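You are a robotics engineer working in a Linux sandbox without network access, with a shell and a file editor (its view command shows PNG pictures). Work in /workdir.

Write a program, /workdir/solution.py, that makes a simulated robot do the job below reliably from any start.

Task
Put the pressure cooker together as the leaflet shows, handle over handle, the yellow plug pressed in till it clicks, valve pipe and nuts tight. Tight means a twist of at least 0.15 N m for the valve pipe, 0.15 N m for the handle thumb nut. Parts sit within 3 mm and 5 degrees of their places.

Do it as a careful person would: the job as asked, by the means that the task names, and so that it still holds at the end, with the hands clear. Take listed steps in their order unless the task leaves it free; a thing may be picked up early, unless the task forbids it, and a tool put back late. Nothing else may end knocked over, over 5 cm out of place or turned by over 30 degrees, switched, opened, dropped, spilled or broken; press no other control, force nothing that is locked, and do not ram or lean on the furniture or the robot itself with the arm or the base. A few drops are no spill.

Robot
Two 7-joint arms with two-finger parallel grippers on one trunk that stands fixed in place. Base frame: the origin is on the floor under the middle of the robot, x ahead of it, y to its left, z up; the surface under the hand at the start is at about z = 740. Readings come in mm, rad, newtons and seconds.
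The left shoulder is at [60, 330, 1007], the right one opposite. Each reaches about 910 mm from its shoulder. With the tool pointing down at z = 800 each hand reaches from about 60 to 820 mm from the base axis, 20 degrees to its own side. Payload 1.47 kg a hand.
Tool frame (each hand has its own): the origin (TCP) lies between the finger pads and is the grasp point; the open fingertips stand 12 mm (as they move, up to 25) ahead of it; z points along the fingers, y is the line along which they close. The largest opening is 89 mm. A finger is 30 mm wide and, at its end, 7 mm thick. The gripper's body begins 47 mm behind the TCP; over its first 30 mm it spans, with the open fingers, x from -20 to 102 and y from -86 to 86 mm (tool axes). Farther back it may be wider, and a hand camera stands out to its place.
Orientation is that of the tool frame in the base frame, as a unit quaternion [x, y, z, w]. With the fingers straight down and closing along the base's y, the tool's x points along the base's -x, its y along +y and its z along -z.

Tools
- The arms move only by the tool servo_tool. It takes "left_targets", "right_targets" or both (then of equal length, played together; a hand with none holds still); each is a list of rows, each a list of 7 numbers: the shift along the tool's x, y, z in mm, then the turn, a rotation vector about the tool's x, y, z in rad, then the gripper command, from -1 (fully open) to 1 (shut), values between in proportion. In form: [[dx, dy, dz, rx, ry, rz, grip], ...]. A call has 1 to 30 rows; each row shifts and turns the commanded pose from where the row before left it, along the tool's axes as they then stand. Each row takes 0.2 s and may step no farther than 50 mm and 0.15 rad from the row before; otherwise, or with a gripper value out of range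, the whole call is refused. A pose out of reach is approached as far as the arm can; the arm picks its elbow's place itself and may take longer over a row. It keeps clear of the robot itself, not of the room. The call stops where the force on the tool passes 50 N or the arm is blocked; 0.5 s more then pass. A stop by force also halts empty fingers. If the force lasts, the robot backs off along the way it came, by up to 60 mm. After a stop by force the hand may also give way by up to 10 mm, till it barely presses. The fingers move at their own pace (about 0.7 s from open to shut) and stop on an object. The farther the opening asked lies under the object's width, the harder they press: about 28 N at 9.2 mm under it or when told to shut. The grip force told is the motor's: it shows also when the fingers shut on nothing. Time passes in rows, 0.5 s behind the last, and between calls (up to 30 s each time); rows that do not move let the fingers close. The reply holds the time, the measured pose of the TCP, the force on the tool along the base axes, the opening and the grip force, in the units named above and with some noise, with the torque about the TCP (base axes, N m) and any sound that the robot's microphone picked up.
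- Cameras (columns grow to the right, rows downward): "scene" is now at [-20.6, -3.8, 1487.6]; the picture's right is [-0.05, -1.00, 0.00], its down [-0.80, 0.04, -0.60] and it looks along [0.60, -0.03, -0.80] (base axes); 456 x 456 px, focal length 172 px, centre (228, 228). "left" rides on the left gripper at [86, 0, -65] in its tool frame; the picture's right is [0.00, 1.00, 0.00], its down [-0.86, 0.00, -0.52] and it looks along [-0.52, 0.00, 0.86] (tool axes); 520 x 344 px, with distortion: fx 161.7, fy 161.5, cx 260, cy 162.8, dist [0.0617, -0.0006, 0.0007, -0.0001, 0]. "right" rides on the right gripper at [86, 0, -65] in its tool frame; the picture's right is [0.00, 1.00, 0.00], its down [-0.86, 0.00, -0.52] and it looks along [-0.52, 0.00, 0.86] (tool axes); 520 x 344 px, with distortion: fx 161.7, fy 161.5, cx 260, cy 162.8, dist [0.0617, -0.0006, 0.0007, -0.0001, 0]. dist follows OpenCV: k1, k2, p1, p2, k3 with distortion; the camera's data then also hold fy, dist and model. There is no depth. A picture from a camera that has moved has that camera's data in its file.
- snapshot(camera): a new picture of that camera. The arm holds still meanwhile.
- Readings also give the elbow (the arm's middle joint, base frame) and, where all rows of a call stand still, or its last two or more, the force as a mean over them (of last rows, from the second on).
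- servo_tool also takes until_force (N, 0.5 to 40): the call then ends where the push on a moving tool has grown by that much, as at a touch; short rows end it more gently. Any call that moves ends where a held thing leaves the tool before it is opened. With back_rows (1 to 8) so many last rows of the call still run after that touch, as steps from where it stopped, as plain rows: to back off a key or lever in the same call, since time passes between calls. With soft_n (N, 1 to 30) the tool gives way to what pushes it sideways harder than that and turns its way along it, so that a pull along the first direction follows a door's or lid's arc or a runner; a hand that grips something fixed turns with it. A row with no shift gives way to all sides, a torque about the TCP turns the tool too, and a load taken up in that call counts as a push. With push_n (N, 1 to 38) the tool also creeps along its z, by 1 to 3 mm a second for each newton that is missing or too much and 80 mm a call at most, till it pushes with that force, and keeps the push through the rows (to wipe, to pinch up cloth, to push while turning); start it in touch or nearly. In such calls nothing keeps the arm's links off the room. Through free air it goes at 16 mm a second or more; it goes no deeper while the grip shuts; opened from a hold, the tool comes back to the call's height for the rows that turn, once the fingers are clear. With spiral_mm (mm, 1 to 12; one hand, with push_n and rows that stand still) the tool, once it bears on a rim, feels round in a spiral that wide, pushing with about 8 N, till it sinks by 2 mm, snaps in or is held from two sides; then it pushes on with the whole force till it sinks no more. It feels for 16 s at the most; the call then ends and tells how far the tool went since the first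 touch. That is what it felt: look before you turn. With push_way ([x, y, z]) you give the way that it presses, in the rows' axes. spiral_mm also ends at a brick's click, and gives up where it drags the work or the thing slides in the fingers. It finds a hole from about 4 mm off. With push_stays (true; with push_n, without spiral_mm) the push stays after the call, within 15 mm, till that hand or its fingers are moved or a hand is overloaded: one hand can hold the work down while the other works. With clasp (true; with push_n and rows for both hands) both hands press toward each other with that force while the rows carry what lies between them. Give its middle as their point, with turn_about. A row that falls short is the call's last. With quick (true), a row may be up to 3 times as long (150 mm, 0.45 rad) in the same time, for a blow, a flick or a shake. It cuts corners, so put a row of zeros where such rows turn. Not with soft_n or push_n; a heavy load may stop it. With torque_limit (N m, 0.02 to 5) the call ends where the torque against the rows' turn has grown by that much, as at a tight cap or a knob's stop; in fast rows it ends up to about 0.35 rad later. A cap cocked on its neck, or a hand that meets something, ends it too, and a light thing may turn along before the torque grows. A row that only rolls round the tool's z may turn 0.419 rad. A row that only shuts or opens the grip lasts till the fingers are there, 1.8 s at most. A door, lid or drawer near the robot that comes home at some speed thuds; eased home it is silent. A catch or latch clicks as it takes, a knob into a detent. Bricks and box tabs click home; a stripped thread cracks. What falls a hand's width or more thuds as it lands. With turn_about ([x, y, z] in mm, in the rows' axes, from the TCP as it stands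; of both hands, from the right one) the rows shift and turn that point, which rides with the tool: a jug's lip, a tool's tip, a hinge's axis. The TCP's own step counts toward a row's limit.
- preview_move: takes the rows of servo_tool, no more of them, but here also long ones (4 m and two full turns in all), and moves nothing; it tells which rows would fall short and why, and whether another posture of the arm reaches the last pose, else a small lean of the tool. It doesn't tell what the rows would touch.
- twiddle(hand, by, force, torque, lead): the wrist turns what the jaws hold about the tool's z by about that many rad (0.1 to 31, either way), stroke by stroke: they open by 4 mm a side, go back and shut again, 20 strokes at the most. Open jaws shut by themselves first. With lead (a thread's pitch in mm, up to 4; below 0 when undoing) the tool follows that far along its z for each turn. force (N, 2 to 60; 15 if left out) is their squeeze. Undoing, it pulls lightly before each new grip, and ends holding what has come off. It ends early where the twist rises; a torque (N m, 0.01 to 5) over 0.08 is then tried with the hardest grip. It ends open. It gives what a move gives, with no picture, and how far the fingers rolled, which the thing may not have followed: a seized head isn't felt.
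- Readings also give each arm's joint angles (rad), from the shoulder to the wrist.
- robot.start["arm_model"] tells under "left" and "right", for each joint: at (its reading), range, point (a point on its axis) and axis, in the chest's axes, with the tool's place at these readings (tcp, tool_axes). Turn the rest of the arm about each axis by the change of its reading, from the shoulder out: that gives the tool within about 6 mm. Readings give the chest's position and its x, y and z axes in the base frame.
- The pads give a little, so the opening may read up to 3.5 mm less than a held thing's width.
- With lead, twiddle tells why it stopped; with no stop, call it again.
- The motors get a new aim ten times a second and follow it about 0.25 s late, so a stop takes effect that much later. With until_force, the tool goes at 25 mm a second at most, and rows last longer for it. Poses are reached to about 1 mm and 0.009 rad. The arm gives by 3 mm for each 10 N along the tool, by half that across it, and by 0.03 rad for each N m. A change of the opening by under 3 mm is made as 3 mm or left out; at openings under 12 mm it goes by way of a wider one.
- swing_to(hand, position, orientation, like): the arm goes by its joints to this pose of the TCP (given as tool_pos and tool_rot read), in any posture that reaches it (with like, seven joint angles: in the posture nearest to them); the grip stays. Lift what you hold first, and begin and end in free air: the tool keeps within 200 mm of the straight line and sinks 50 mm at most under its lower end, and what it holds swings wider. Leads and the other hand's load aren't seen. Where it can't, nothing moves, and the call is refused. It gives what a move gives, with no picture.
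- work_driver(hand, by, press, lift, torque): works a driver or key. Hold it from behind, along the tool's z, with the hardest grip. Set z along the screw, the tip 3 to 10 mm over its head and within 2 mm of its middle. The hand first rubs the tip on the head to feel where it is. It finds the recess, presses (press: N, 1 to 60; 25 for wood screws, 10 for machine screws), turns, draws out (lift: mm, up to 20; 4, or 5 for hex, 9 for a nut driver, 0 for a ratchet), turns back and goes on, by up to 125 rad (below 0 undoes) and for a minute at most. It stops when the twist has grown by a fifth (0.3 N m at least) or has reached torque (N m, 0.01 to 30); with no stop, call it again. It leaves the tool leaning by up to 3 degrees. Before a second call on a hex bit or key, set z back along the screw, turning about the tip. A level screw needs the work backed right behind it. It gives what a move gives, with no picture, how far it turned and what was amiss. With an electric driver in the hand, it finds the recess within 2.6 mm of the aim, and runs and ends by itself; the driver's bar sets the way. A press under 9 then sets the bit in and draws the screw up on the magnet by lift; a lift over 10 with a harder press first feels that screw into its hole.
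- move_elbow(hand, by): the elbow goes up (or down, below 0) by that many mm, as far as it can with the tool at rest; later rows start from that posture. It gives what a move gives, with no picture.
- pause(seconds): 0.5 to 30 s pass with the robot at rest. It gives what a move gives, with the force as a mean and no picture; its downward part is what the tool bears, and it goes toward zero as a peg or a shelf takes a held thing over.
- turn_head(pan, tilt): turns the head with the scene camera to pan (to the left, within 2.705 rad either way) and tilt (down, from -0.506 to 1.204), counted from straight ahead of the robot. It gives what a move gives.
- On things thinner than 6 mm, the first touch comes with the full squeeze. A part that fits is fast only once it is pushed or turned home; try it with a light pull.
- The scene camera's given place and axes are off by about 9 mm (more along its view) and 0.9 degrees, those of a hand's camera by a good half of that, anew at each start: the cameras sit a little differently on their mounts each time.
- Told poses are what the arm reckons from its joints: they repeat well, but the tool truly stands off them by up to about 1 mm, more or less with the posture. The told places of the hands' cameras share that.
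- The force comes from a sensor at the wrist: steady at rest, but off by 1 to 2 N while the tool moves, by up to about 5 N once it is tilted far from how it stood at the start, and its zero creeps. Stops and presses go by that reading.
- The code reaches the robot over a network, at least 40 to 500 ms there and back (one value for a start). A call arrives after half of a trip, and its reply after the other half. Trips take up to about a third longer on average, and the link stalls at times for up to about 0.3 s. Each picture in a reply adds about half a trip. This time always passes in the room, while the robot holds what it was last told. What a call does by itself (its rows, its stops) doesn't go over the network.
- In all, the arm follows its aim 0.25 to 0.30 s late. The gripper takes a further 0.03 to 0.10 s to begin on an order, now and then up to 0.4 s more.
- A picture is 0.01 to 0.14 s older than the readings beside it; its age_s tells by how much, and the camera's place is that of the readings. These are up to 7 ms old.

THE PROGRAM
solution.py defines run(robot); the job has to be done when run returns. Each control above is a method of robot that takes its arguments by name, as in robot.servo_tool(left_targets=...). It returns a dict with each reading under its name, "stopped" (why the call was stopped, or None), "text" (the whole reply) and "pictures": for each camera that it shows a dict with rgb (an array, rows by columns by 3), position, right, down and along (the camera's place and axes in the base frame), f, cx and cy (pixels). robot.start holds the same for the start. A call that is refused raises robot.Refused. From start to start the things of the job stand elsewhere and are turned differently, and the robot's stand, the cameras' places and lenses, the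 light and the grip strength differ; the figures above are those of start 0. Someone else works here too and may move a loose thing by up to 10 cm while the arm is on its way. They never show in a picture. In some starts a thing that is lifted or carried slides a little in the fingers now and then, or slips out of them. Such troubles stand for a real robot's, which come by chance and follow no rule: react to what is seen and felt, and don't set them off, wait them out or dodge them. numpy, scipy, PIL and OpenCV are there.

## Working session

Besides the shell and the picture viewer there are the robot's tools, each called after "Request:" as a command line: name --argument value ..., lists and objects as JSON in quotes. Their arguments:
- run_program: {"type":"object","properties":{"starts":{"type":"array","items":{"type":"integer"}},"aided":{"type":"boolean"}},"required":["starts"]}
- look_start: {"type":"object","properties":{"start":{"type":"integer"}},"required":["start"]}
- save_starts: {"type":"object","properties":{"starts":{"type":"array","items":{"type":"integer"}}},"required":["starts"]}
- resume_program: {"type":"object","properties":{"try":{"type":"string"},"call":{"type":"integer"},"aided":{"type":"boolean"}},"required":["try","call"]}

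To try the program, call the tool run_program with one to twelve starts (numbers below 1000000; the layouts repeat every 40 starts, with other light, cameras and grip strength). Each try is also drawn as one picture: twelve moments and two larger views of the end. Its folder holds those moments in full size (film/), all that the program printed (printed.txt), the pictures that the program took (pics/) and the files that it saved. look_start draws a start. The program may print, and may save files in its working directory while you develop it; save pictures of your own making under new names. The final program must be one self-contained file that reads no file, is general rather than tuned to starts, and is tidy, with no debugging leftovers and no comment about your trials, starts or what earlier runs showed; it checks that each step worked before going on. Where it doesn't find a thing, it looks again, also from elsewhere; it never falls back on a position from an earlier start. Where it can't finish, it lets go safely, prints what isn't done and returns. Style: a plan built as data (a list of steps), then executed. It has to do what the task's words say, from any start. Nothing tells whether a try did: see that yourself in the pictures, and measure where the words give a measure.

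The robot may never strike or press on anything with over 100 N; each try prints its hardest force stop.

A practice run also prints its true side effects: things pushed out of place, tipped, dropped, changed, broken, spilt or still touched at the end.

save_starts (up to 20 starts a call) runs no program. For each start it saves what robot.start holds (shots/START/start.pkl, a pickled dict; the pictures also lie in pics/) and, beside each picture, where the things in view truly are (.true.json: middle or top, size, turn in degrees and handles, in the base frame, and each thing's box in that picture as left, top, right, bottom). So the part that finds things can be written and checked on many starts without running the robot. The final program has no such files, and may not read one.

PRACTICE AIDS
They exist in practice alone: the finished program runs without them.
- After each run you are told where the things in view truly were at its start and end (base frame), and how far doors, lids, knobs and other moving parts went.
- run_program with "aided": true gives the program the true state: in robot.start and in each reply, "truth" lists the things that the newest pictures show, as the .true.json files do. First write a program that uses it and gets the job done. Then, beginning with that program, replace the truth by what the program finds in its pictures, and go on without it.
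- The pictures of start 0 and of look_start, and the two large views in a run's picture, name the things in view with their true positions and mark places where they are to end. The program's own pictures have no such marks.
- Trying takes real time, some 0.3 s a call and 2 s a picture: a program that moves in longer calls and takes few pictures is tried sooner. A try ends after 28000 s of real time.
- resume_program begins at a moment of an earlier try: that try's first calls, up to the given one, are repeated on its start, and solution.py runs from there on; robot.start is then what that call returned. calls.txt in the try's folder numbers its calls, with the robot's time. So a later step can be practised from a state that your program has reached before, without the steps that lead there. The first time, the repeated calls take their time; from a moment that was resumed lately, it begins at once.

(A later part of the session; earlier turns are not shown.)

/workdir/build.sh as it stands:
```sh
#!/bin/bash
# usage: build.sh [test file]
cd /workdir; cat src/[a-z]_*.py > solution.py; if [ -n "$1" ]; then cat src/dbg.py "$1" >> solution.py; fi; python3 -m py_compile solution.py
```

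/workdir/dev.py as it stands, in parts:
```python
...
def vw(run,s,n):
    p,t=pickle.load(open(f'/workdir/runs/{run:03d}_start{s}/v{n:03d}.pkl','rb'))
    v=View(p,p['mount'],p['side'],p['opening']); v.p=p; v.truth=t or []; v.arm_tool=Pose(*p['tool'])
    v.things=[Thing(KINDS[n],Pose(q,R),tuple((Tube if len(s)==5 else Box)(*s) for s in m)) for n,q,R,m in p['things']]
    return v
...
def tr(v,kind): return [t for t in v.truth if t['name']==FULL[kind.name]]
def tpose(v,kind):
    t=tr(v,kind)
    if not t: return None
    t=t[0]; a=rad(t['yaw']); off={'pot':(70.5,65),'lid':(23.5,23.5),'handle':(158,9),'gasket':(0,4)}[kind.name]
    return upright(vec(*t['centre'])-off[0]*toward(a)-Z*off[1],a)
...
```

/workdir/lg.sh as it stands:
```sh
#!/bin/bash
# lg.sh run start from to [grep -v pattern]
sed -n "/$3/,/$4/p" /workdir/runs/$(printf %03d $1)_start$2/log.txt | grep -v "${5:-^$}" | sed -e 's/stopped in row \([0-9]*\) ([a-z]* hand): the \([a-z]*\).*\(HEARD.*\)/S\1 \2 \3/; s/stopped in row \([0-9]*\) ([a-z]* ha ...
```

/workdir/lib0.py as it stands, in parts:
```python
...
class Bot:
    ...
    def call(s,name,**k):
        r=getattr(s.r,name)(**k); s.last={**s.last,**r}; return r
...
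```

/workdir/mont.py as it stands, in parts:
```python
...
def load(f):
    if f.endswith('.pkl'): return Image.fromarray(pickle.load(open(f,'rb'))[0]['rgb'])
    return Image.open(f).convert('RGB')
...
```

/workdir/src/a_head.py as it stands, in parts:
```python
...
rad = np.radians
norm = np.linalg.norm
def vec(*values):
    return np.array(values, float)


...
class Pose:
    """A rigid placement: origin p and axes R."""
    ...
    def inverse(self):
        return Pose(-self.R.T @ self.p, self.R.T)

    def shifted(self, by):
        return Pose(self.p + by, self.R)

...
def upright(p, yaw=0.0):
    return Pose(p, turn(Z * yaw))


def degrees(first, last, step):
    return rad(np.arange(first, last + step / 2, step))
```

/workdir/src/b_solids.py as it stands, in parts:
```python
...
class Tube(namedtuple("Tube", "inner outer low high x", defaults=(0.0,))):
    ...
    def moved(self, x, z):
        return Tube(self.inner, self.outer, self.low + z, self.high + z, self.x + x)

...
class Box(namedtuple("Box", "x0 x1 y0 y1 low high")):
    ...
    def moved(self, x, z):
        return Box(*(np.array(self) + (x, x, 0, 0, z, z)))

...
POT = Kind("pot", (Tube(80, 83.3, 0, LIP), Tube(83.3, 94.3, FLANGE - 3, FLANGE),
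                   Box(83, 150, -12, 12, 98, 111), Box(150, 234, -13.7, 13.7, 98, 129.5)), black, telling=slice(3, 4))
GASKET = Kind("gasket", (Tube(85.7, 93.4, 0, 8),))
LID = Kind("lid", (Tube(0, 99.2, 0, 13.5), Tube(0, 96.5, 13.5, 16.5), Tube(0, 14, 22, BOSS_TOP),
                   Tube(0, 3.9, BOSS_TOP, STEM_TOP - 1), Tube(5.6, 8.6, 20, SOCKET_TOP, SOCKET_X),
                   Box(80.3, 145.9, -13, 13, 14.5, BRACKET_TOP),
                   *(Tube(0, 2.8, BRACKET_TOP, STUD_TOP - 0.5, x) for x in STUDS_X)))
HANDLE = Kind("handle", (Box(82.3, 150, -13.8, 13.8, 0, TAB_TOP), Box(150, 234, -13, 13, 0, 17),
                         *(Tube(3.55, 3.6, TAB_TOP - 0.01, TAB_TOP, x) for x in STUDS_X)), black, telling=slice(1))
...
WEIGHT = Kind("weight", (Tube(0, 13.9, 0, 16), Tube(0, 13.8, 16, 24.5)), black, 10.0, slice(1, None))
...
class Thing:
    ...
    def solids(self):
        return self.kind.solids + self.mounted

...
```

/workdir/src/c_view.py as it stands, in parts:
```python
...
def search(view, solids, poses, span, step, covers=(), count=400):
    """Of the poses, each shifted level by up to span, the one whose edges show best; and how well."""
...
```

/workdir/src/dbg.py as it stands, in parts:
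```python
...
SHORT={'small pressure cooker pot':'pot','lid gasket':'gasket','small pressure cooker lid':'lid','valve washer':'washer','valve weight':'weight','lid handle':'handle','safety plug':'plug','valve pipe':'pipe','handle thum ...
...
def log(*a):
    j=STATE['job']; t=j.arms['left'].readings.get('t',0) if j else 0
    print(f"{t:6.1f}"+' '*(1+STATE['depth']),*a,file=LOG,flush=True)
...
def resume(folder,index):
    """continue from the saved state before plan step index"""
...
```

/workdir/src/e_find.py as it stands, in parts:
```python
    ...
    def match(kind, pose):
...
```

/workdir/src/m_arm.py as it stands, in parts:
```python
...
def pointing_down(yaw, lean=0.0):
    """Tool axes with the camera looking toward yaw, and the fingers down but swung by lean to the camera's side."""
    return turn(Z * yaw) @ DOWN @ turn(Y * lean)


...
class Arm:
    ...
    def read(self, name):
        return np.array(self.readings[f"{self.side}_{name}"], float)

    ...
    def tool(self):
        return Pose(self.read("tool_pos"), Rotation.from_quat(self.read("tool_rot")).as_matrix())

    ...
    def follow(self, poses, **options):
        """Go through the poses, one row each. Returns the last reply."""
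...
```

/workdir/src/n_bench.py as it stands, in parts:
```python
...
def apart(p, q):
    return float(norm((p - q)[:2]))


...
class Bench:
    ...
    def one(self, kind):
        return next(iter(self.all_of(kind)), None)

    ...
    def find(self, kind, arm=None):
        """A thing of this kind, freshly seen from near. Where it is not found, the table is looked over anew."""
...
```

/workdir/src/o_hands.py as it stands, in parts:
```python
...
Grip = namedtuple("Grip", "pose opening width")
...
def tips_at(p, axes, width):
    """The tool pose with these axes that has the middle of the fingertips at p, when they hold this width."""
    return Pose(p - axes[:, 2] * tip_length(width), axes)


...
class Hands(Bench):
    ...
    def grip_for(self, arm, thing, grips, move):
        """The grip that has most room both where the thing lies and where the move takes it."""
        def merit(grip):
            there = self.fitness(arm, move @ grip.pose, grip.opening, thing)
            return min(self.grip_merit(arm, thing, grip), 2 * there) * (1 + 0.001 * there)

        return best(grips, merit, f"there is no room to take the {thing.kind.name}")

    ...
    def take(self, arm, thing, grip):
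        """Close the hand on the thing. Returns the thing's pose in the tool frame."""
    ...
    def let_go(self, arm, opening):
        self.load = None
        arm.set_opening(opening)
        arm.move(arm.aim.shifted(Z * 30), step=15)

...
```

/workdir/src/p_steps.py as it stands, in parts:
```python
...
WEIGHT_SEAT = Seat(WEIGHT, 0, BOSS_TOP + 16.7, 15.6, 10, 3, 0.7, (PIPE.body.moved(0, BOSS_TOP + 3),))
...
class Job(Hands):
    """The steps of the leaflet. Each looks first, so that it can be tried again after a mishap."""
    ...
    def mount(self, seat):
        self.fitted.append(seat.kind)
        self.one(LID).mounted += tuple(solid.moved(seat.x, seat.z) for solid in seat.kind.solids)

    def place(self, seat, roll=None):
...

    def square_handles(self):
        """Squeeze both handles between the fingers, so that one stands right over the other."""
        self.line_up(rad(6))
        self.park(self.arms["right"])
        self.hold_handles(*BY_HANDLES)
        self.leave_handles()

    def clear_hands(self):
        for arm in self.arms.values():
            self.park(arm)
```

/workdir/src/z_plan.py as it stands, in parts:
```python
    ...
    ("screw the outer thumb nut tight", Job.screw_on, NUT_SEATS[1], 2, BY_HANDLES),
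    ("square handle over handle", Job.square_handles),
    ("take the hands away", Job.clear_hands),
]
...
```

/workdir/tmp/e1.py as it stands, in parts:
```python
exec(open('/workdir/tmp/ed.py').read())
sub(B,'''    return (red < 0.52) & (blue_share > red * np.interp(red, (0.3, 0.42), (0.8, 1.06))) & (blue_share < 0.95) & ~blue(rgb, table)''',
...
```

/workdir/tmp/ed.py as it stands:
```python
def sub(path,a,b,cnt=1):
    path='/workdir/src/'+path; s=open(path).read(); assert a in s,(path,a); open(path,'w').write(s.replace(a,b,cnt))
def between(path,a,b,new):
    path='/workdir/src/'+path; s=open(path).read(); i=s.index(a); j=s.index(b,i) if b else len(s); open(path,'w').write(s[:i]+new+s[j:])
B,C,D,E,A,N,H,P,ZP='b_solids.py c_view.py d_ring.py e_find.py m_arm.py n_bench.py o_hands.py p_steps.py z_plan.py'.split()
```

```bash
cd /workdir && python3 - <<'E'
import re,numpy as np
for l in open('runs/051_start25/log.txt'):
    m=re.search(r"F \[([^\]]*)\]",l)
    if (m and np.linalg.norm([*map(float,m[1].split())])>12) or 'HEARD' in l or 'swung' in l: print(re.sub(' +',' ',l)[:150].rstrip())
E
W=150 ./lg.sh 51 25 "===== stand the pot" "===== lay" "fit \[\|spot_turn" | head -24; sed -n 45,60p runs/051_start25/calls.txt | tr '\n' ';'; echo; n=$(grep -n "fell short" runs/051_start34/log.txt | head -1 | cut -d: -f1); sed -n "$((n+3)),$((n+75))p" runs/051_start34/log.txt | grep "take\|insert\|swing\|lay_down\|look" | sed -e 's/  */ /g; s/, /,/g' | cut -c1-130
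```

```text
 98.9 . right swung [ 720.9 -345.9 967.4] F [-0.4 -0.2 -0.1] Tz 0.0 w 88.9
 334.5 . right {'push_n': 37} [593.7 -63.4 919.1] F [-13.2 -7.5 37.3] Tz 0.05 w 0.0 HEARD snap
 49.6 ===== stand the pot within reach
 49.6 > find pot
 55.1 look #9 right [726.5,-156.1,967.1] y89.7 t155 w 88.9 | 
 55.1 < find pot [779.4,-35.8,740.0] y179.2 t0
 55.1 > drag pot [779.4,-35.8,740.0] y179.2 t0 [..] [563.2,-20.0,740.0] y120.0 t0
 55.1 > take left pot [779.4,-35.8,740.0] y179.2 t0 ([594.4,-33.2,868.0] y-0.8 t180,60,27.50)
 57.0 . left  [ 399.6 449.6 1020.4] F [ 0. -0.2 0.5] Tz 0.01 w 60.1 
 60.5 . right  [ 398.9 -450.4 1019.8] F [-0.4 -0.1 -0.2] Tz 0.0 w 88.9 
 64.5 . left  [595.5 -31.8 908.9] F [ 0.1 -0.1 0.3] Tz 0.01 w 60.1 
 67.5 look #10 left [594.1,-32.9,899.0] y-1.0 t180 w 60.1 | 
 69.6 . left {uf: 5} [594.4 -33.1 869.7] F [ 0. -0.1 0.6] Tz 0.01 w 60.1 
 71.6 . left {uf: 4} [594.6 -33. 868.3] F [-0.3 -0.3 0.5] Tz 0.01 w 60.1 
 72.8 . left  [594.5 -33.2 868.3] F [ 0.7 -1. 0.4] Tz -0.14 w 28.1 
 72.8 < take [184.9,-0.0,128.3] y-179.8 t180
 79.6 . left  [470.5 139.9 867.9] F [0.1 0.1 0.4] Tz 0.0 w 59.7 
 80.7 > find pot
 88.0 . right  [478. -9.3 996.8] F [-0.3 -0.4 0.2] Tz 0.0 w 88.9 
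 89.1 look #11 right [478.2,-9.7,997.4] y30.1 t180 w 88.9 | 
 89.1 < find pot [565.1,-20.1,740.0] y120.4 t0
 89.1 ===== lay the gasket on the pot
45 89.1 s pause;46 89.2 s snapshot;47 91.5 s servo_tool;48 92.6 s pause;49 92.8 s snapshot;50 94.2 s servo_tool;51 95.3 s servo_tool;52 98.9 s swing_to;53 99.9 s servo_tool;54 101.6 s servo_tool;55 102.8 s pause;56 103.0 s snapshot;57 110.6 s servo_tool;58 111.7 s pause;59 111.8 s snapshot;60 115.9 s servo_tool;
 830.9 > lay_down [683.0,-245.7,757.9] y-2.4 t90
 831.7 > swing [691.6,-249.5,981.2] y-2.5 t172
 832.8 < swing False
 852.4 look #85 left [559.8,70.6,983.3] y88.1 t180 w 60.5 | lid[549,101,877]y118t0 washer[560,81,890]y-90t0 plug[584,37,884]y-150t
 862.3 look #86 left [568.6,89.2,982.5] y-140.8 t180 w 60.5 | lid[549,101,877]y118t0 washer[560,81,890]y-90t0 plug[584,37,884]y-15
 868.6 look #87 left [548.4,85.7,982.6] y-26.5 t180 w 60.5 | lid[549,101,877]y118t0 washer[560,81,890]y-90t0 plug[584,37,884]y-150
 879.1 look #88 right [502.4,48.3,990.8] y28.2 t180 w 44.1 | pipe[560,81,907]y54t0
 885.0 look #89 right [627.7,-247.3,827.0] y0.0 t180 w 44.1 | weight[695,-239,758]y-92t90 nut[575,-273,752]y105t0
 891.1 look #90 right [628.3,-141.3,827.0] y0.0 t180 w 44.1 | 
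 891.1 > take right weight [682.5,-239.5,757.9] y-1.3 t90 ([710.9,-240.1,770.5] y-1.3 t172,43.80,27.80)
 896.8 look #91 right [711.2,-240.1,803.1] y-1.2 t172 w 44.1 | weight[695,-239,758]y-92t90
 902.9 < take [-27.1,-0.0,17.2] y0.0 t98
 911.5 look #92 right [550.0,72.4,964.3] y36.2 t97 w 27.5 | gasket[562,81,861]y-91t0 lid[549,101,877]y118t0 washer[560,81,890]y-90
 911.5 > insert [560.2,80.9,905.6] y40.0 t0 seat weight
 917.1 < insert 1.14
 920.2 > swing [475.7,96.6,1002.6] y28.3 t180
 926.2 < swing True
 927.5 look #93 right [475.6,96.7,1002.1] y28.4 t180 w 39.9 | weight[560,81,919]y-16t0
 932.7 > swing [447.6,149.1,968.1] y28.2 t180
 938.8 < swing True
 940.9 look #94 left [447.5,149.4,964.0] y28.4 t180 w 60.5 | 
```

```bash
cd /workdir && for r in runs/037_* runs/044_* runs/051_*; do awk -v r=$(basename $r) '/===== square/{f=1} f&&/< find lid/{split($0,a," y"); lid=a[2]+0} f&&/look #/{n++} f&&/spot_turn/{sc=$5} f&&/fit \[/{split($0,a," y"); pot=a[2]+0} f&&/> drag/{d++} f&&/> hold_handles/{printf "%s %.1f s%s n%d d%d | ", substr(r,2,2) "/" substr(r,10), lid-pot, sc, n, d; exit}' $r/log.txt; done; echo; tail -32 runs/051_start37/log.txt | sed -e 's/  */ /g; s/, /,/g' | cut -c1-150 | tail -24
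```

```text
37/10 0.4 s0.40 n1 d0 | 37/11 -0.2 s0.41 n1 d0 | 37/15 0.1 s0.23 n5 d0 | 37/16 0.5 s0.37 n5 d0 | 37/21 -0.6 s0.25 n1 d0 | 37/4 0.5 s0.45 n5 d0 | 37/6 0.2 s0.37 n5 d0 | 37/7 -0.1 s0.28 n1 d0 | 37/9 -0.6 s0.25 n1 d0 | 44/17 -0.1 s0.29 n1 d0 | 44/18 -0.3 s0.36 n1 d0 | 44/19 -0.8 s0.30 n1 d0 | 44/23 0.8 s0.26 n5 d0 | 44/26 0.1 s0.25 n1 d0 | 44/27 -0.7 s0.23 n1 d0 | 44/28 0.2 s0.47 n1 d0 | 51/20 0.0 s0.33 n1 d0 | 51/24 -0.3 s0.27 n1 d0 | 51/25 -0.7 s0.28 n1 d0 | 51/29 -0.1 s0.47 n1 d0 | 51/32 -0.1 s0.46 n1 d0 | 51/34 -0.7 s0.24 n1 d0 | 51/37 0.5 s0.33 n1 d0 | 51/39 0.5 s0.32 n1 d0 | 51/5 1.1 s0.32 n5 d0 | 
1308.6 look #94 right [421.1,76.9,964.6] y24.2 t180 w 30.4 | handle[472,125,879]y114t0 nut[499,66,890]y41t0 nut[481,104,890]y-144t0
1308.6 spot_turn 115 score 0.20
1308.6 fit [538.5,-19.1,853.3] y114.5 t0 share 0.66
1308.6 < sight [482.1,104.7,882.3] y114.5 t0
1308.6 > feel_top [482.1,104.7,882.3] y114.5 t0 nut
1310.6 . right {} [421.1 76.9 964.6] F [0.1 0.5 0.2] Tz -0.01 w 0.0 
1319.8 . right {'until_force': 4} [482. 104.6 922.5] F [-0.1 0.5 0.8] Tz 0.0 w 0.0 stopped in row 12 (right hand): the force on the tool changed by as
1319.8 < feel_top -0.30
1321.0 . right {} [481.9 104.6 922.4] F [0.3 0.7 0. ] Tz 0.01 w 40.0 
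1322.0 ===== square handle over handle
1322.0 > line_up 0.10
1322.0 > find lid right
1325.2 look #95 right [456.3,2.4,1001.3] y24.4 t180 w 40.0 | weight[538,-19,919]y-95t0
1325.2 spot_turn 114 score 0.38
1325.2 fit [538.6,-18.5,853.3] y114.8 t0 share 0.81
1325.2 < find lid [538.6,-18.5,853.3] y114.8 t0
1325.2 spot_turn 114 score 0.33
1325.2 fit [538.6,-18.5,740.0] y114.3 t0 share 0.93
1330.4 > hold_handles 218 -3 0.61
1331.6 . left {} [ 399.9 449.9 1020.7] F [-0.5 -0.1 0.1] Tz -0.01 w 88.7 
1339.0 . left {'until_force': 6} [441.2 191.3 870.6] F [ 1.4 -0.9 0.8] Tz -0.07 w 88.7 
1340.3 . left {} [441.7 191.1 870.7] F [ 2.4 -1.3 0.7] Tz -0.03 w 27.9 
1341.5 . left {} [442. 191.2 870.9] F [ 1.3 -1. 0.8] Tz -0.06 w 59.5 
1346.5 ===== take the hands away
```

```bash
cd /workdir && cat > tmp/t1.py <<'E'
exec(open('dev.py').read())
import re
for d in sorted(glob.glob('runs/0[345]*_start*/log.txt')):
    r,s=map(int,re.match(r'.*/(\d+)_start(\d+)/',d).groups())
    if r not in(37,44,51): continue
    t=open(d).read()
    if '===== square' not in t: continue
    n=int(re.search(r'look #(\d+)',t.split('===== square')[1])[1]); v=vw(r,s,n)
    P,L=tpose(v,POT),tpose(v,LID)
    print(f'{r}/{s}',[int(tr(v,k)[0]['yaw']) if tr(v,k) else None for k in (POT,LID,HANDLE)],round(apart(P.p,L.p),1) if P and L else '',end=' | ')
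E
python3 tmp/t1.py
```

```text
37/10 [120, 120, 119] 2.4 | 37/11 [117, 116, 116] 3.4 | 37/15 [133, 133, 133] 1.1 | 37/16 [117, 117, 116] 2.5 | 37/21 [121, 121, 120] 2.7 | 37/4 [116, 117, 116] 3.1 | 37/6 [118, 117, 117] 2.2 | 37/7 [115, 115, 115] 2.7 | 37/9 [123, 123, 121] 1.7 | 44/17 [122, 122, 121] 1.5 | 44/18 [119, 119, 119] 2.0 | 44/19 [118, 117, 117] 2.5 | 44/23 [116, 115, 115] 3.1 | 44/26 [120, 120, 119] 2.4 | 44/27 [116, 116, 115] 1.9 | 44/28 [118, 118, 117] 2.1 | 51/20 [123, 123, 122] 2.6 | 51/24 [116, 116, 115] 1.9 | 51/25 [119, 119, 119] 1.9 | 51/29 [120, 119, 119] 2.5 | 51/32 [121, 121, 121] 1.2 | 51/34 [115, 115, 114] 2.6 | 51/37 [115, 115, 114] 1.4 | 51/39 [114, 114, 113] 2.3 | 51/5 [117, 116, 117] 2.4 | 
```

```bash
cd /workdir && cat > tmp/t1.py <<'E'
exec(open('dev.py').read())
import re
A=[]
for d in sorted(glob.glob('runs/0[345]*_start*/log.txt')):
    r,s=map(int,re.match(r'.*/(\d+)_start(\d+)/',d).groups())
    if r not in(37,44,51): continue
    t=open(d).read()
    if '===== square' not in t: continue
    n=int(re.search(r'look #(\d+)',t.split('===== square')[1])[1]); v=vw(r,s,n)
    g=lambda k:tr(v,k)[0] if tr(v,k) else None
    pot=g(POT); F=upright(pot['centre'],rad(pot['yaw'])).inverse()
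    row=[(F@vec(*g(k)['centre']))[:2] if g(k) else [np.nan]*2 for k in (LID,WEIGHT,GASKET)]
    n=int(re.search(r'look #(\d+)',t.split('===== gauge')[1])[1]); v=vw(r,s,n)
    pot=g(POT); F=upright(pot['centre'],rad(pot['yaw'])).inverse(); row.append((F@vec(*g(GASKET)['centre']))[:2])
    A.append(np.ravel(row))
print(pot,g(GASKET)); print(tr(vw(51,5,30),LID))
A=np.array(A); print(np.nanmean(A,0),np.nanstd(A,0)); print(np.nanmin(A,0),np.nanmax(A,0))
E
python3 tmp/t1.py 2>/dev/null | cut -c1-500
```

```text
{'name': 'small pressure cooker pot', 'centre': [503.0, 90.0, 805.0], 'size': [330.0, 189.0, 130.0], 'yaw': 120.0, 'tilt': 0, 'foot_top_z': [740.0, 870.0]} {'name': 'lid gasket', 'centre': [538.0, 29.0, 861.0], 'size': [187.0, 187.0, 8.0], 'yaw': -92.0, 'tilt': 0, 'foot_top_z': [857.0, 865.0]}
[{'name': 'small pressure cooker lid', 'centre': [640.0, 394.0, 767.0], 'size': [246.0, 199.0, 47.0], 'yaw': -175.0, 'tilt': 0, 'foot_top_z': [744.0, 791.0]}]
[-48.15   1.25 -71.23   1.24 -70.49  -0.05 -70.09   0.04] [1.32 0.64 1.38 0.95 0.47 0.66 0.63 0.67]
[-50.09  -0.32 -72.98  -0.5  -71.55  -1.47 -71.69  -2.04] [-44.28   2.16 -67.54   2.67 -69.77   1.06 -68.96   1.06]
```

```bash
cd /workdir && python3 -c "
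import pickle;print(pickle.load(open('runs/051_start37/state_16.pkl','rb'))['t'])"; grep " 132[0-3]\." runs/051_start37/calls.txt
cat > tmp/x1.py <<'E'
resume('051_start37',16)
def run(robot):
    job=Job(robot); arm=job.arms['right']
    lid=job.find(LID,arm)
    grips=[Grip(lid.pose @ tips_at(Z * 25, pointing_down(yaw), 27.9), 50, 27.9) for yaw in degrees(0, 345, 15)]
    job.take(arm,lid,job.grip_for(arm,lid,grips,Pose()))
    F=lid.pose; home=arm.tool
    def tr():
        s=robot.snapshot(camera='scene'); print([(SHORT[t['name']],t['centre'],t['yaw'],t['tilt']) for t in s.get('truth') or [] if SHORT.get(t['name']) in('pot','lid','gasket')])
    tr()
    for k in (0,1):
        for sgn,n in ((1,10),(-1,18),(1,8)):
            out=[]
            for _ in range(n):
                arm.follow([arm.aim.shifted(F.R[:,k]*0.6*sgn)]); arm.call('pause',seconds=.5)
                out.append(f"{(F.R.T@(arm.tool.p-home.p))[k]:.1f}:{(F.R.T@arm.read('force'))[k]:.1f}")
            print(k,sgn,' '.join(out)); tr()
    job.let_go(arm,50)
E
./build.sh tmp/x1.py
```

```text
1322.0
883 1321.0 s servo_tool
884 1322.0 s servo_tool
```

Request:
resume_program --try "051_start37" --call 884 --aided true

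```text
start 37: the program ran to its end; ended at 1474 s after 165 calls; force stops 0; side effects: none; picture: runs/055_start37/film.png
truly, at the start (base frame, mm): small pressure cooker pot middle [711.0, 82.0, 805.0], turned -4.0 degrees; lid gasket middle [665.0, -285.0, 756.0], turned -90.0 degrees; small pressure cooker lid middle [660.0, 347.0, 767.0], turned -179.0 degrees; valve washer middle [690.0, -250.0, 753.0], turned -90.0 degrees; valve weight middle [625.0, -285.0, 757.0], turned -90.0 degrees; lid handle middle [509.0, 345.0, 753.0], turned -89.0 degrees; safety plug middle [547.0, -254.0, 752.0], turned 179.0 degrees; valve pipe middle [685.0, -320.0, 759.0], turned -90.0 degrees; handle thumb nut middle [474.0, -290.0, 752.0], turned -3.0 degrees; handle thumb nut middle [542.0, -323.0, 752.0], turned -164.0 degrees; beige tray middle [615.0, -285.0, 746.0], turned -90.0 degrees
truly, at the end (base frame, mm): small pressure cooker pot middle [510.0, 45.0, 805.0], turned 115.0 degrees; lid gasket middle [540.0, -19.0, 861.0], turned -95.0 degrees; small pressure cooker lid middle [529.0, 2.0, 876.0], turned 115.0 degrees; valve washer middle [539.0, -19.0, 890.0], turned -96.0 degrees; valve weight middle [539.0, -19.0, 919.0], turned -95.0 degrees; lid handle middle [473.0, 126.0, 879.0], turned 114.0 degrees; safety plug middle [560.0, -65.0, 884.0], turned -170.0 degrees; valve pipe middle [539.0, -19.0, 907.0], turned 40.0 degrees; handle thumb nut middle [499.0, 66.0, 890.0], turned 41.0 degrees; handle thumb nut middle [482.0, 104.0, 890.0], turned -144.0 degrees; beige tray middle [615.0, -285.0, 746.0], turned -90.0 degrees; brown tray middle [634.0, 347.0, 746.0], turned -89.0 degrees
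[('pot', [509.0, 46.0, 805.0], 115.0, 0), ('gasket', [539.0, -18.0, 861.0], -95.0, 0), ('lid', [529.0, 2.0, 876.0], 115.0, 0)]
0 1 0.1:-1.7 0.1:-1.6 0.3:-2.1 0.6:-2.8 0.7:-2.7 1.5:-3.5 1.6:-3.6 1.9:-4.0 2.1:-4.2 5.0:-2.6
[('pot', [509.0, 47.0, 805.0], 114.0, 0), ('gasket', [539.0, -17.0, 861.0], -95.0, 0), ('lid', [527.0, 6.0, 877.0], 115.0, 0)]
0 -1 5.0:-2.4 4.7:-1.0 4.7:-0.6 4.8:1.9 4.7:2.2 3.9:2.8 3.4:3.7 3.4:3.7 3.3:3.8 2.2:3.8 2.1:4.0 0.6:3.6 0.3:3.9 0.2:3.7 -0.3:4.6 -0.3:4.3 -0.4:5.1 -1.8:4.8
[('pot', [510.0, 45.0, 805.0], 114.0, 0), ('gasket', [540.0, -19.0, 861.0], -95.0, 0), ('lid', [529.0, 0.0, 877.0], 115.0, 0)]
0 1 -1.9:3.9 -2.0:2.8 -2.0:2.9 -1.9:1.8 -1.9:0.7 -1.8:-1.4 -1.8:-1.3 -1.5:-2.4
[('pot', [510.0, 45.0, 805.0], 114.0, 0), ('gasket', [540.0, -18.0, 861.0], -95.0, 0), ('lid', [530.0, 0.0, 877.0], 115.0, 0)]
1 1 -0.0:-0.4 0.0:-0.7 0.3:-2.0 0.3:-1.9 1.4:-2.8 2.3:-3.3 2.3:-3.1 2.6:-3.7 3.3:-4.1 4.5:-3.8
[('pot', [508.0, 45.0, 805.0], 114.0, 0), ('gasket', [536.0, -20.0, 861.0], -96.0, 0), ('lid', [525.0, 0.0, 877.0], 115.0, 0)]
1 -1 4.5:-3.0 4.5:-0.3 4.5:-0.7 4.0:2.8 3.7:3.4 3.6:3.3 2.4:3.1 2.3:3.0 1.0:2.9 1.0:2.5 0.1:3.1 0.0:3.1 -1.4:2.6 -1.9:2.8 -2.4:4.1 -2.4:3.8 -3.3:3.7 -3.7:4.1
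[('pot', [510.0, 45.0, 805.0], 115.0, 0), ('gasket', [540.0, -19.0, 861.0], -95.0, 0), ('lid', [532.0, 4.0, 877.0], 115.0, 0)]
1 1 -3.7:2.6 -3.7:2.7 -3.7:-0.5 -2.8:-0.1 -2.5:-0.3 -1.9:-0.8 -1.8:-3.2 -0.7:-2.0
[('pot', [510.0, 45.0, 805.0], 115.0, 0), ('gasket', [540.0, -19.0, 861.0], -95.0, 0), ('lid', [529.0, 2.0, 876.0], 115.0, 0)]
```

```bash
cd /workdir && python3 - <<'E'
exec(open('tmp/ed.py').read())
s=open('src/p_steps.py').read()
if 'def square_handles' in s:
    between(P,'    def square_handles','    def clear_hands','')
    sub(ZP,'''    ("square handle over handle", Job.square_handles),
''','''    ("see that the weight is still on", Job.put_on, WEIGHT_SEAT),
    ("see that handle stands over handle", Job.line_up),
''')
    sub(P,'''        self.fitted.append(seat.kind)
        self.one(LID).mounted += tuple(solid.moved(seat.x, seat.z) for solid in seat.kind.solids)
''','''        lid, solids = self.one(LID), tuple(solid.moved(seat.x, seat.z) for solid in seat.kind.solids)
        if solids[0] not in lid.mounted:
            lid.mounted += solids
            self.fitted.append(seat.kind)
''')
E
grep -n "BY_BRACKET, BY\|def hold_handles\|square" src/*.py; ./build.sh tmp/x0.py
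```

```text
src/a_head.py:12:from scipy.optimize import least_squares
src/c_view.py:179:        amounts = least_squares(lambda values: np.r_[gaps(values) * strength / (strength + 15), 0.3 * values],
src/d_ring.py:53:        x = least_squares(lambda x: np.concatenate([*gaps(x), 0.3 * x / scale]), x,
src/d_ring.py:70:        x = least_squares(lambda x: np.r_[gaps(x), 0.2 * x], x, loss="cauchy", f_scale=width).x
src/p_steps.py:19:BY_BRACKET, BY_HANDLES = (125, 5, rad(20), 29.5), (218, -3, rad(35), 0)
src/p_steps.py:253:    def hold_handles(self, x, z, lean, opening):
```

Request:
run_program --starts '[12,33,38,36,2,5,32,20,31,11,13,22]' --aided true

```text
start 12: the program ran to its end; ended at 1549 s after 792 calls; force stops 0; side effects: none; picture: runs/056_start12/film.png
truly, at the start (base frame, mm): small pressure cooker pot middle [669.0, 40.0, 805.0], turned 177.0 degrees; lid gasket middle [660.0, -249.0, 756.0], turned -93.0 degrees; small pressure cooker lid middle [679.0, 408.0, 767.0], turned 27.0 degrees; valve washer middle [686.0, -216.0, 753.0], turned -93.0 degrees; valve weight middle [620.0, -248.0, 757.0], turned -93.0 degrees; lid handle middle [478.0, 387.0, 753.0], turned -89.0 degrees; safety plug middle [535.0, -314.0, 752.0], turned 82.0 degrees; valve pipe middle [678.0, -285.0, 759.0], turned -93.0 degrees; handle thumb nut middle [469.0, -163.0, 752.0], turned 51.0 degrees; handle thumb nut middle [491.0, -259.0, 752.0], turned -19.0 degrees; beige tray middle [610.0, -247.0, 746.0], turned -93.0 degrees
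truly, at the end (base frame, mm): small pressure cooker pot middle [502.0, 40.0, 805.0], turned 124.0 degrees; small pressure cooker lid middle [526.0, 0.0, 876.0], turned 123.0 degrees; valve washer middle [538.0, -19.0, 890.0], turned -92.0 degrees; valve weight middle [538.0, -19.0, 919.0], turned -92.0 degrees; lid handle middle [452.0, 114.0, 879.0], turned 123.0 degrees; handle thumb nut middle [465.0, 95.0, 890.0], turned -106.0 degrees; handle thumb nut middle [488.0, 60.0, 890.0], turned 79.0 degrees; brown tray middle [603.0, 390.0, 746.0], turned -89.0 degrees; beige tray middle [610.0, -247.0, 746.0], turned -93.0 degrees; yellow t-shirt middle [712.0, -501.0, 762.0], its own corners (two of the hem, then the upper outer ends) [[661.0, -524.0, 743.0], [716.0, -495.0, 742.0], [744.0, -562.0, 741.0], [668.0, -386.0, 741.0]], the middle of its top edge [757.0, -465.0, 742.0], 22% lying open
The pressure cooker is put together.

start 33: the program ran to its end; ended at 1360 s after 811 calls; force stops 0; side effects: none; picture: runs/056_start33/film.png
truly, at the start (base frame, mm): small pressure cooker pot middle [692.0, 44.0, 805.0], turned 149.0 degrees; lid gasket middle [664.0, -275.0, 756.0], turned -78.0 degrees; small pressure cooker lid middle [662.0, 379.0, 767.0], turned 179.0 degrees; valve washer middle [681.0, -236.0, 753.0], turned -78.0 degrees; valve weight middle [625.0, -283.0, 757.0], turned -78.0 degrees; lid handle middle [510.0, 382.0, 753.0], turned -91.0 degrees; safety plug middle [517.0, -306.0, 754.0], turned -78.0 degrees; valve pipe middle [734.0, -165.0, 755.0], turned 27.0 degrees; handle thumb nut middle [500.0, -155.0, 748.0], turned -160.0 degrees; handle thumb nut middle [539.0, -402.0, 752.0], turned -105.0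 degrees; beige tray middle [615.0, -285.0, 746.0], turned -78.0 degrees; brown tray middle [635.0, 380.0, 746.0], turned -91.0 degrees
truly, at the end (base frame, mm): small pressure cooker pot middle [504.0, 72.0, 805.0], turned 121.0 degrees; small pressure cooker lid middle [525.0, 32.0, 876.0], turned 120.0 degrees; valve weight middle [537.0, 12.0, 919.0], turned -78.0 degrees; lid handle middle [457.0, 149.0, 879.0], turned 120.0 degrees; handle thumb nut middle [490.0, 93.0, 890.0], turned 47.0 degrees; handle thumb nut middle [469.0, 129.0, 890.0], turned 29.0 degrees; brown tray middle [635.0, 380.0, 746.0], turned -91.0 degrees; beige tray middle [616.0, -286.0, 746.0], turned -78.0 degrees; yellow t-shirt middle [712.0, -551.0, 762.0], its own corners (two of the hem, then the upper outer ends) [[661.0, -574.0, 743.0], [716.0, -545.0, 742.0], [744.0, -612.0, 741.0], [668.0, -436.0, 741.0]], the middle of its top edge [757.0, -515.0, 742.0], 22% lying open
The pressure cooker is put together.

start 38: the program ran to its end; ended at 2365 s after 1150 calls; force stops 0; side effects: none; picture: runs/056_start38/film.png
truly, at the start (base frame, mm): small pressure cooker pot middle [653.0, 44.0, 805.0], turned 167.0 degrees; lid gasket middle [715.0, -285.0, 756.0], turned -90.0 degrees; small pressure cooker lid middle [708.0, 333.0, 767.0], turned 172.0 degrees; valve washer middle [740.0, -250.0, 753.0], turned -90.0 degrees; valve weight middle [675.0, -285.0, 757.0], turned -90.0 degrees; lid handle middle [558.0, 354.0, 753.0], turned -98.0 degrees; safety plug middle [544.0, -300.0, 752.0], turned 81.0 degrees; valve pipe middle [735.0, -320.0, 759.0], turned -90.0 degrees; handle thumb nut middle [512.0, -124.0, 748.0], turned 37.0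 degrees; handle thumb nut middle [580.0, -267.0, 752.0], turned -67.0 degrees
truly, at the end (base frame, mm): small pressure cooker pot middle [527.0, 94.0, 805.0], turned 108.0 degrees; small pressure cooker lid middle [541.0, 46.0, 879.0], turned 107.0 degrees; valve washer middle [547.0, 23.0, 893.0], turned -105.0 degrees; valve weight middle [547.0, 22.0, 922.0], turned -104.0 degrees; lid handle middle [502.0, 175.0, 879.0], turned 108.0 degrees; safety plug middle [562.0, -25.0, 885.0], turned -163.0 degrees; valve pipe middle [548.0, 23.0, 909.0], turned 41.0 degrees; handle thumb nut middle [542.0, -223.0, 752.0], turned 42.0 degrees; handle thumb nut middle [520.0, 113.0, 894.0], turned 52.0 degrees; brown tray middle [682.0, 337.0, 746.0], turned -98.0 degrees; beige tray middle [665.0, -285.0, 746.0], turned -90.0 degrees
put the lid handle on: the left arm did not get through: stopped in row 4 (left hand): the held thing left the tool; the commanded pose is now the measured one
screw the inner thumb nut tight: the seat of the nut does not show
screw the inner thumb nut tight: the nut is not down on its seat
screw the inner thumb nut tight: the nut is not down on its seat
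screw the inner thumb nut tight: the nut is not down on its seat
screw the inner thumb nut tight: the nut is not down on its seat
screw the inner thumb nut tight: the nut is not down on its seat
Not done: screw the inner thumb nut tight; screw the outer thumb nut tight; see that the weight is still on; see that handle stands over handle

start 36: the program ran to its end; ended at 1458 s after 958 calls; force stops 0; side effects: none; picture: runs/056_start36/film.png
truly, at the start (base frame, mm): small pressure cooker pot middle [643.0, 12.0, 805.0], turned -159.0 degrees; lid gasket middle [665.0, -285.0, 756.0], turned -90.0 degrees; small pressure cooker lid middle [656.0, 378.0, 767.0], turned -170.0 degrees; valve washer middle [690.0, -250.0, 753.0], turned -90.0 degrees; valve weight middle [625.0, -285.0, 757.0], turned -90.0 degrees; lid handle middle [507.0, 351.0, 753.0], turned -80.0 degrees; safety plug middle [542.0, -247.0, 752.0], turned -95.0 degrees; valve pipe middle [795.0, -298.0, 751.0], turned -25.0 degrees; handle thumb nut middle [464.0, -287.0, 752.0], turned -95.0 degrees; handle thumb nut middle [510.0, -345.0, 752.0], turned -90.0 degrees
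truly, at the end (base frame, mm): small pressure cooker pot middle [510.0, 49.0, 805.0], turned 108.0 degrees; small pressure cooker lid middle [524.0, 1.0, 876.0], turned 108.0 degrees; valve washer middle [532.0, -21.0, 890.0], turned -117.0 degrees; valve weight middle [532.0, -20.0, 919.0], turned -98.0 degrees; lid handle middle [482.0, 130.0, 879.0], turned 108.0 degrees; brown tray middle [630.0, 373.0, 746.0], turned -80.0 degrees; beige tray middle [615.0, -285.0, 746.0], turned -90.0 degrees; yellow t-shirt middle [712.0, -551.0, 762.0], its own corners (two of the hem, then the upper outer ends) [[661.0, -574.0, 743.0], [716.0, -545.0, 742.0], [744.0, -612.0, 741.0], [668.0, -436.0, 741.0]], the middle of its top edge [757.0, -515.0, 742.0], 22% lying open
The pressure cooker is put together.

start 2: the program ran to its end; ended at 1688 s after 998 calls; force stops 0; side effects: cooker nut0 on the floor; picture: runs/056_start2/film.png
truly, at the start (base frame, mm): small pressure cooker pot middle [679.0, -33.0, 805.0], turned 147.0 degrees; lid gasket middle [715.0, -335.0, 756.0], turned -90.0 degrees; small pressure cooker lid middle [706.0, 313.0, 767.0], turned 179.0 degrees; valve washer middle [740.0, -300.0, 753.0], turned -90.0 degrees; valve weight middle [544.0, -305.0, 757.0], turned -158.0 degrees; lid handle middle [554.0, 315.0, 753.0], turned -91.0 degrees; safety plug middle [590.0, -332.0, 752.0], turned 89.0 degrees; valve pipe middle [735.0, -370.0, 759.0], turned -90.0 degrees; handle thumb nut middle [520.0, -245.0, 752.0], turned -101.0 degrees; handle thumb nut middle [582.0, -411.0, 752.0], turned 102.0 degrees
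truly, at the end (base frame, mm): small pressure cooker pot middle [534.0, 45.0, 805.0], turned 119.0 degrees; small pressure cooker lid middle [560.0, 3.0, 876.0], turned 120.0 degrees; valve washer middle [570.0, -17.0, 890.0], turned -115.0 degrees; valve weight middle [571.0, -17.0, 919.0], turned 141.0 degrees; lid handle middle [493.0, 121.0, 879.0], turned 120.0 degrees; safety plug middle [596.0, -61.0, 884.0], turned -139.0 degrees; valve pipe middle [571.0, -17.0, 907.0], turned 44.0 degrees; handle thumb nut middle [525.0, 65.0, 890.0], turned 160.0 degrees; beige tray middle [665.0, -335.0, 746.0], turned -90.0 degrees; brown tray middle [679.0, 314.0, 746.0], turned -91.0 degrees
put the weight on: the right arm did not get through: stopped in row 3 (right hand): the held thing left the tool; the commanded pose is now the measured one
screw the outer thumb nut tight: the right arm did not get through: stopped in row 11 (right hand): the held thing left the tool; the commanded pose is now the measured one
screw the outer thumb nut tight: the nut was not found
screw the outer thumb nut tight: the nut was not found
screw the outer thumb nut tight: the nut was not found
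screw the outer thumb nut tight: the nut was not found
screw the outer thumb nut tight: the nut was not found
Not done: screw the outer thumb nut tight; see that the weight is still on; see that handle stands over handle

start 5: the program ran to its end; ended at 1588 s after 886 calls; force stops 0; side effects: none; picture: runs/056_start5/film.png
truly, at the start (base frame, mm): small pressure cooker pot middle [617.0, 77.0, 805.0], turned -90.0 degrees; lid gasket middle [660.0, -244.0, 756.0], turned -93.0 degrees; small pressure cooker lid middle [640.0, 394.0, 767.0], turned -175.0 degrees; valve washer middle [687.0, -210.0, 753.0], turned -93.0 degrees; valve weight middle [498.0, -299.0, 757.0], turned 99.0 degrees; lid handle middle [489.0, 380.0, 753.0], turned -85.0 degrees; safety plug middle [490.0, -331.0, 752.0], turned -159.0 degrees; valve pipe middle [678.0, -280.0, 759.0], turned -93.0 degrees; handle thumb nut middle [511.0, -137.0, 752.0], turned 35.0 degrees; handle thumb nut middle [527.0, -245.0, 752.0], turned 14.0 degrees; beige tray middle [610.0, -241.0, 746.0], turned -93.0 degrees; brown tray middle [613.0, 392.0, 746.0], turned -85.0 degrees
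truly, at the end (base frame, mm): small pressure cooker pot middle [504.0, 92.0, 805.0], turned 116.0 degrees; small pressure cooker lid middle [524.0, 48.0, 876.0], turned 116.0 degrees; valve washer middle [534.0, 27.0, 890.0], turned -99.0 degrees; valve weight middle [534.0, 26.0, 919.0], turned 74.0 degrees; lid handle middle [466.0, 170.0, 879.0], turned 115.0 degrees; brown tray middle [613.0, 392.0, 746.0], turned -85.0 degrees; beige tray middle [612.0, -241.0, 746.0], turned -93.0 degrees; yellow t-shirt middle [712.0, -501.0, 762.0], its own corners (two of the hem, then the upper outer ends) [[661.0, -524.0, 743.0], [716.0, -495.0, 742.0], [744.0, -562.0, 741.0], [668.0, -386.0, 741.0]], the middle of its top edge [757.0, -465.0, 742.0], 22% lying open
The pressure cooker is put together.

start 32: the program ran to its end; ended at 1493 s after 796 calls; force stops 0; side effects: none; picture: runs/056_start32/film.png
truly, at the start (base frame, mm): small pressure cooker pot middle [622.0, -53.0, 805.0], turned -3.0 degrees; lid gasket middle [665.0, -335.0, 756.0], turned -90.0 degrees; small pressure cooker lid middle [653.0, 365.0, 767.0], turned 109.0 degrees; valve washer middle [690.0, -300.0, 753.0], turned -90.0 degrees; valve weight middle [625.0, -335.0, 757.0], turned -90.0 degrees; lid handle middle [469.0, 356.0, 753.0], turned -90.0 degrees; safety plug middle [517.0, -289.0, 752.0], turned 8.0 degrees; valve pipe middle [685.0, -370.0, 759.0], turned -90.0 degrees; handle thumb nut middle [509.0, -184.0, 748.0], turned -2.0 degrees; handle thumb nut middle [521.0, -329.0, 752.0], turned 119.0 degrees
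truly, at the end (base frame, mm): small pressure cooker pot middle [506.0, 46.0, 805.0], turned 116.0 degrees; small pressure cooker lid middle [527.0, 3.0, 876.0], turned 116.0 degrees; valve weight middle [537.0, -18.0, 919.0], turned -93.0 degrees; lid handle middle [468.0, 124.0, 879.0], turned 115.0 degrees; brown tray middle [600.0, 341.0, 746.0], turned -91.0 degrees; beige tray middle [615.0, -336.0, 746.0], turned -90.0 degrees; yellow t-shirt middle [711.0, -601.0, 762.0], its own corners (two of the hem, then the upper outer ends) [[661.0, -624.0, 743.0], [716.0, -595.0, 742.0], [744.0, -662.0, 741.0], [668.0, -486.0, 741.0]], the middle of its top edge [757.0, -565.0, 742.0], 22% lying open
The pressure cooker is put together.

start 20: the program ran to its end; ended at 1405 s after 907 calls; force stops 0; side effects: none; picture: runs/056_start20/film.png
truly, at the start (base frame, mm): small pressure cooker pot middle [636.0, 90.0, 805.0], turned 178.0 degrees; lid gasket middle [665.0, -235.0, 756.0], turned -90.0 degrees; small pressure cooker lid middle [669.0, 369.0, 767.0], turned 57.0 degrees; valve washer middle [690.0, -200.0, 753.0], turned -90.0 degrees; valve weight middle [625.0, -235.0, 757.0], turned -90.0 degrees; lid handle middle [480.0, 395.0, 753.0], turned -101.0 degrees; safety plug middle [519.0, -185.0, 752.0], turned 65.0 degrees; valve pipe middle [685.0, -270.0, 759.0], turned -90.0 degrees; handle thumb nut middle [479.0, -286.0, 752.0], turned -81.0 degrees; handle thumb nut middle [523.0, -316.0, 752.0], turned 126.0 degrees; brown tray middle [603.0, 372.0, 746.0], turned -101.0 degrees; beige tray middle [615.0, -235.0, 746.0], turned -90.0 degrees
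truly, at the end (base frame, mm): small pressure cooker pot middle [506.0, 49.0, 805.0], turned 123.0 degrees; small pressure cooker lid middle [532.0, 7.0, 876.0], turned 123.0 degrees; valve washer middle [544.0, -13.0, 890.0], turned -66.0 degrees; valve weight middle [545.0, -13.0, 919.0], turned -90.0 degrees; lid handle middle [458.0, 121.0, 879.0], turned 122.0 degrees; valve pipe middle [545.0, -13.0, 907.0], turned 29.0 degrees; brown tray middle [603.0, 372.0, 746.0], turned -101.0 degrees; yellow t-shirt middle [712.0, -501.0, 762.0], its own corners (two of the hem, then the upper outer ends) [[661.0, -524.0, 743.0], [716.0, -495.0, 742.0], [744.0, -562.0, 741.0], [668.0, -386.0, 741.0]], the middle of its top edge [757.0, -465.0, 742.0], 22% lying open; beige tray middle [616.0, -235.0, 746.0], turned -90.0 degrees
set the plug in its socket: the plug is no longer where it was seen
The pressure cooker is put together.

start 31: the program ran to its end; ended at 1264 s after 766 calls; force stops 0; side effects: none; picture: runs/056_start31/film.png
truly, at the start (base frame, mm): small pressure cooker pot middle [721.0, -4.0, 805.0], turned -175.0 degrees; lid gasket middle [715.0, -335.0, 756.0], turned -90.0 degrees; small pressure cooker lid middle [718.0, 298.0, 767.0], turned -39.0 degrees; valve washer middle [740.0, -300.0, 753.0], turned -90.0 degrees; valve weight middle [675.0, -335.0, 757.0], turned -90.0 degrees; lid handle middle [545.0, 349.0, 753.0], turned -106.0 degrees; safety plug middle [543.0, -431.0, 752.0], turned -72.0 degrees; valve pipe middle [735.0, -370.0, 759.0], turned -90.0 degrees; handle thumb nut middle [517.0, -165.0, 748.0], turned 132.0 degrees; handle thumb nut middle [586.0, -323.0, 752.0], turned 1.0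 degrees; beige tray middle [665.0, -335.0, 746.0], turned -90.0 degrees
truly, at the end (base frame, mm): small pressure cooker pot middle [531.0, 56.0, 805.0], turned 112.0 degrees; small pressure cooker lid middle [549.0, 13.0, 876.0], turned 112.0 degrees; valve washer middle [558.0, -8.0, 890.0], turned -99.0 degrees; valve weight middle [558.0, -8.0, 919.0], turned -99.0 degrees; lid handle middle [498.0, 139.0, 879.0], turned 112.0 degrees; handle thumb nut middle [523.0, 78.0, 890.0], turned -86.0 degrees; beige tray middle [665.0, -335.0, 746.0], turned -90.0 degrees; brown tray middle [666.0, 315.0, 746.0], turned -106.0 degrees
The pressure cooker is put together.

start 11: the program ran to its end; ended at 1677 s after 1015 calls; force stops 0; side effects: none; picture: runs/056_start11/film.png
truly, at the start (base frame, mm): small pressure cooker pot middle [639.0, 62.0, 805.0], turned -29.0 degrees; lid gasket middle [665.0, -285.0, 756.0], turned -90.0 degrees; small pressure cooker lid middle [648.0, 377.0, 767.0], turned -179.0 degrees; valve washer middle [690.0, -250.0, 753.0], turned -90.0 degrees; valve weight middle [625.0, -285.0, 757.0], turned -90.0 degrees; lid handle middle [497.0, 375.0, 753.0], turned -89.0 degrees; safety plug middle [534.0, -311.0, 752.0], turned -123.0 degrees; valve pipe middle [829.0, -345.0, 751.0], turned 37.0 degrees; handle thumb nut middle [464.0, -335.0, 752.0], turned -132.0 degrees; handle thumb nut middle [501.0, -247.0, 752.0], turned -101.0 degrees
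truly, at the end (base frame, mm): small pressure cooker pot middle [507.0, 43.0, 805.0], turned 118.0 degrees; small pressure cooker lid middle [528.0, 0.0, 876.0], turned 117.0 degrees; valve weight middle [538.0, -21.0, 919.0], turned -93.0 degrees; lid handle middle [466.0, 121.0, 879.0], turned 117.0 degrees; handle thumb nut middle [477.0, 100.0, 890.0], turned 5.0 degrees; handle thumb nut middle [496.0, 63.0, 890.0], turned 25.0 degrees; brown tray middle [622.0, 376.0, 746.0], turned -89.0 degrees; beige tray middle [615.0, -286.0, 746.0], turned -90.0 degrees; yellow t-shirt middle [712.0, -551.0, 762.0], its own corners (two of the hem, then the upper outer ends) [[661.0, -574.0, 743.0], [716.0, -545.0, 742.0], [744.0, -612.0, 741.0], [668.0, -436.0, 741.0]], the middle of its top edge [757.0, -515.0, 742.0], 22% lying open
put the weight on: the right arm did not get through: stopped in row 3 (right hand): the held thing left the tool; the commanded pose is now the measured one
put the weight on: the right arm did not get through: stopped in row 3 (right hand): the held thing left the tool; the commanded pose is now the measured one
The pressure cooker is put together.

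start 13: the program ran to its end; ended at 1472 s after 910 calls; force stops 0; side effects: none; picture: runs/056_start13/film.png
truly, at the start (base frame, mm): small pressure cooker pot middle [637.0, 28.0, 805.0], turned -160.0 degrees; lid gasket middle [665.0, -285.0, 756.0], turned -90.0 degrees; small pressure cooker lid middle [655.0, 331.0, 767.0], turned -177.0 degrees; valve washer middle [690.0, -250.0, 753.0], turned -90.0 degrees; valve weight middle [498.0, -371.0, 757.0], turned -60.0 degrees; lid handle middle [504.0, 323.0, 753.0], turned -87.0 degrees; safety plug middle [522.0, -239.0, 752.0], turned -63.0 degrees; valve pipe middle [685.0, -320.0, 759.0], turned -90.0 degrees; handle thumb nut middle [469.0, -219.0, 752.0], turned -111.0 degrees; handle thumb nut middle [544.0, -327.0, 752.0], turned 18.0 degrees; beige tray middle [615.0, -285.0, 746.0], turned -90.0 degrees
truly, at the end (base frame, mm): small pressure cooker pot middle [504.0, 40.0, 805.0], turned 117.0 degrees; small pressure cooker lid middle [525.0, -4.0, 876.0], turned 116.0 degrees; valve washer middle [534.0, -25.0, 890.0], turned -97.0 degrees; valve weight middle [535.0, -24.0, 919.0], turned 25.0 degrees; lid handle middle [464.0, 118.0, 879.0], turned 116.0 degrees; handle thumb nut middle [493.0, 60.0, 890.0], turned 24.0 degrees; handle thumb nut middle [474.0, 97.0, 890.0], turned 42.0 degrees; brown tray middle [628.0, 330.0, 746.0], turned -87.0 degrees; beige tray middle [616.0, -285.0, 746.0], turned -90.0 degrees; yellow t-shirt middle [712.0, -551.0, 762.0], its own corners (two of the hem, then the upper outer ends) [[661.0, -574.0, 743.0], [716.0, -545.0, 742.0], [744.0, -612.0, 741.0], [668.0, -436.0, 741.0]], the middle of its top edge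 [757.0, -515.0, 742.0], 22% lying open
The pressure cooker is put together.

start 22: the program ran to its end; ended at 1351 s after 868 calls; force stops 0; side effects: none; picture: runs/056_start22/film.png
truly, at the start (base frame, mm): small pressure cooker pot middle [648.0, -4.0, 805.0], turned -22.0 degrees; lid gasket middle [665.0, -285.0, 756.0], turned -90.0 degrees; small pressure cooker lid middle [647.0, 323.0, 767.0], turned 176.0 degrees; valve washer middle [690.0, -250.0, 753.0], turned -90.0 degrees; valve weight middle [625.0, -285.0, 757.0], turned -90.0 degrees; lid handle middle [496.0, 333.0, 753.0], turned -94.0 degrees; safety plug middle [513.0, -308.0, 752.0], turned 152.0 degrees; valve pipe middle [685.0, -320.0, 759.0], turned -90.0 degrees; handle thumb nut middle [464.0, -253.0, 752.0], turned -143.0 degrees; handle thumb nut middle [537.0, -242.0, 752.0], turned -82.0 degrees; beige tray middle [615.0, -285.0, 746.0], turned -90.0 degrees
truly, at the end (base frame, mm): small pressure cooker pot middle [510.0, 46.0, 805.0], turned 117.0 degrees; small pressure cooker lid middle [532.0, 2.0, 876.0], turned 117.0 degrees; valve washer middle [543.0, -18.0, 890.0], turned -91.0 degrees; valve weight middle [542.0, -18.0, 919.0], turned -90.0 degrees; lid handle middle [470.0, 124.0, 879.0], turned 116.0 degrees; brown tray middle [620.0, 325.0, 746.0], turned -94.0 degrees; beige tray middle [615.0, -285.0, 746.0], turned -90.0 degrees; yellow t-shirt middle [712.0, -551.0, 762.0], its own corners (two of the hem, then the upper outer ends) [[661.0, -574.0, 743.0], [716.0, -545.0, 742.0], [744.0, -612.0, 741.0], [668.0, -436.0, 741.0]], the middle of its top edge [757.0, -515.0, 742.0], 22% lying open
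The pressure cooker is put together.
```

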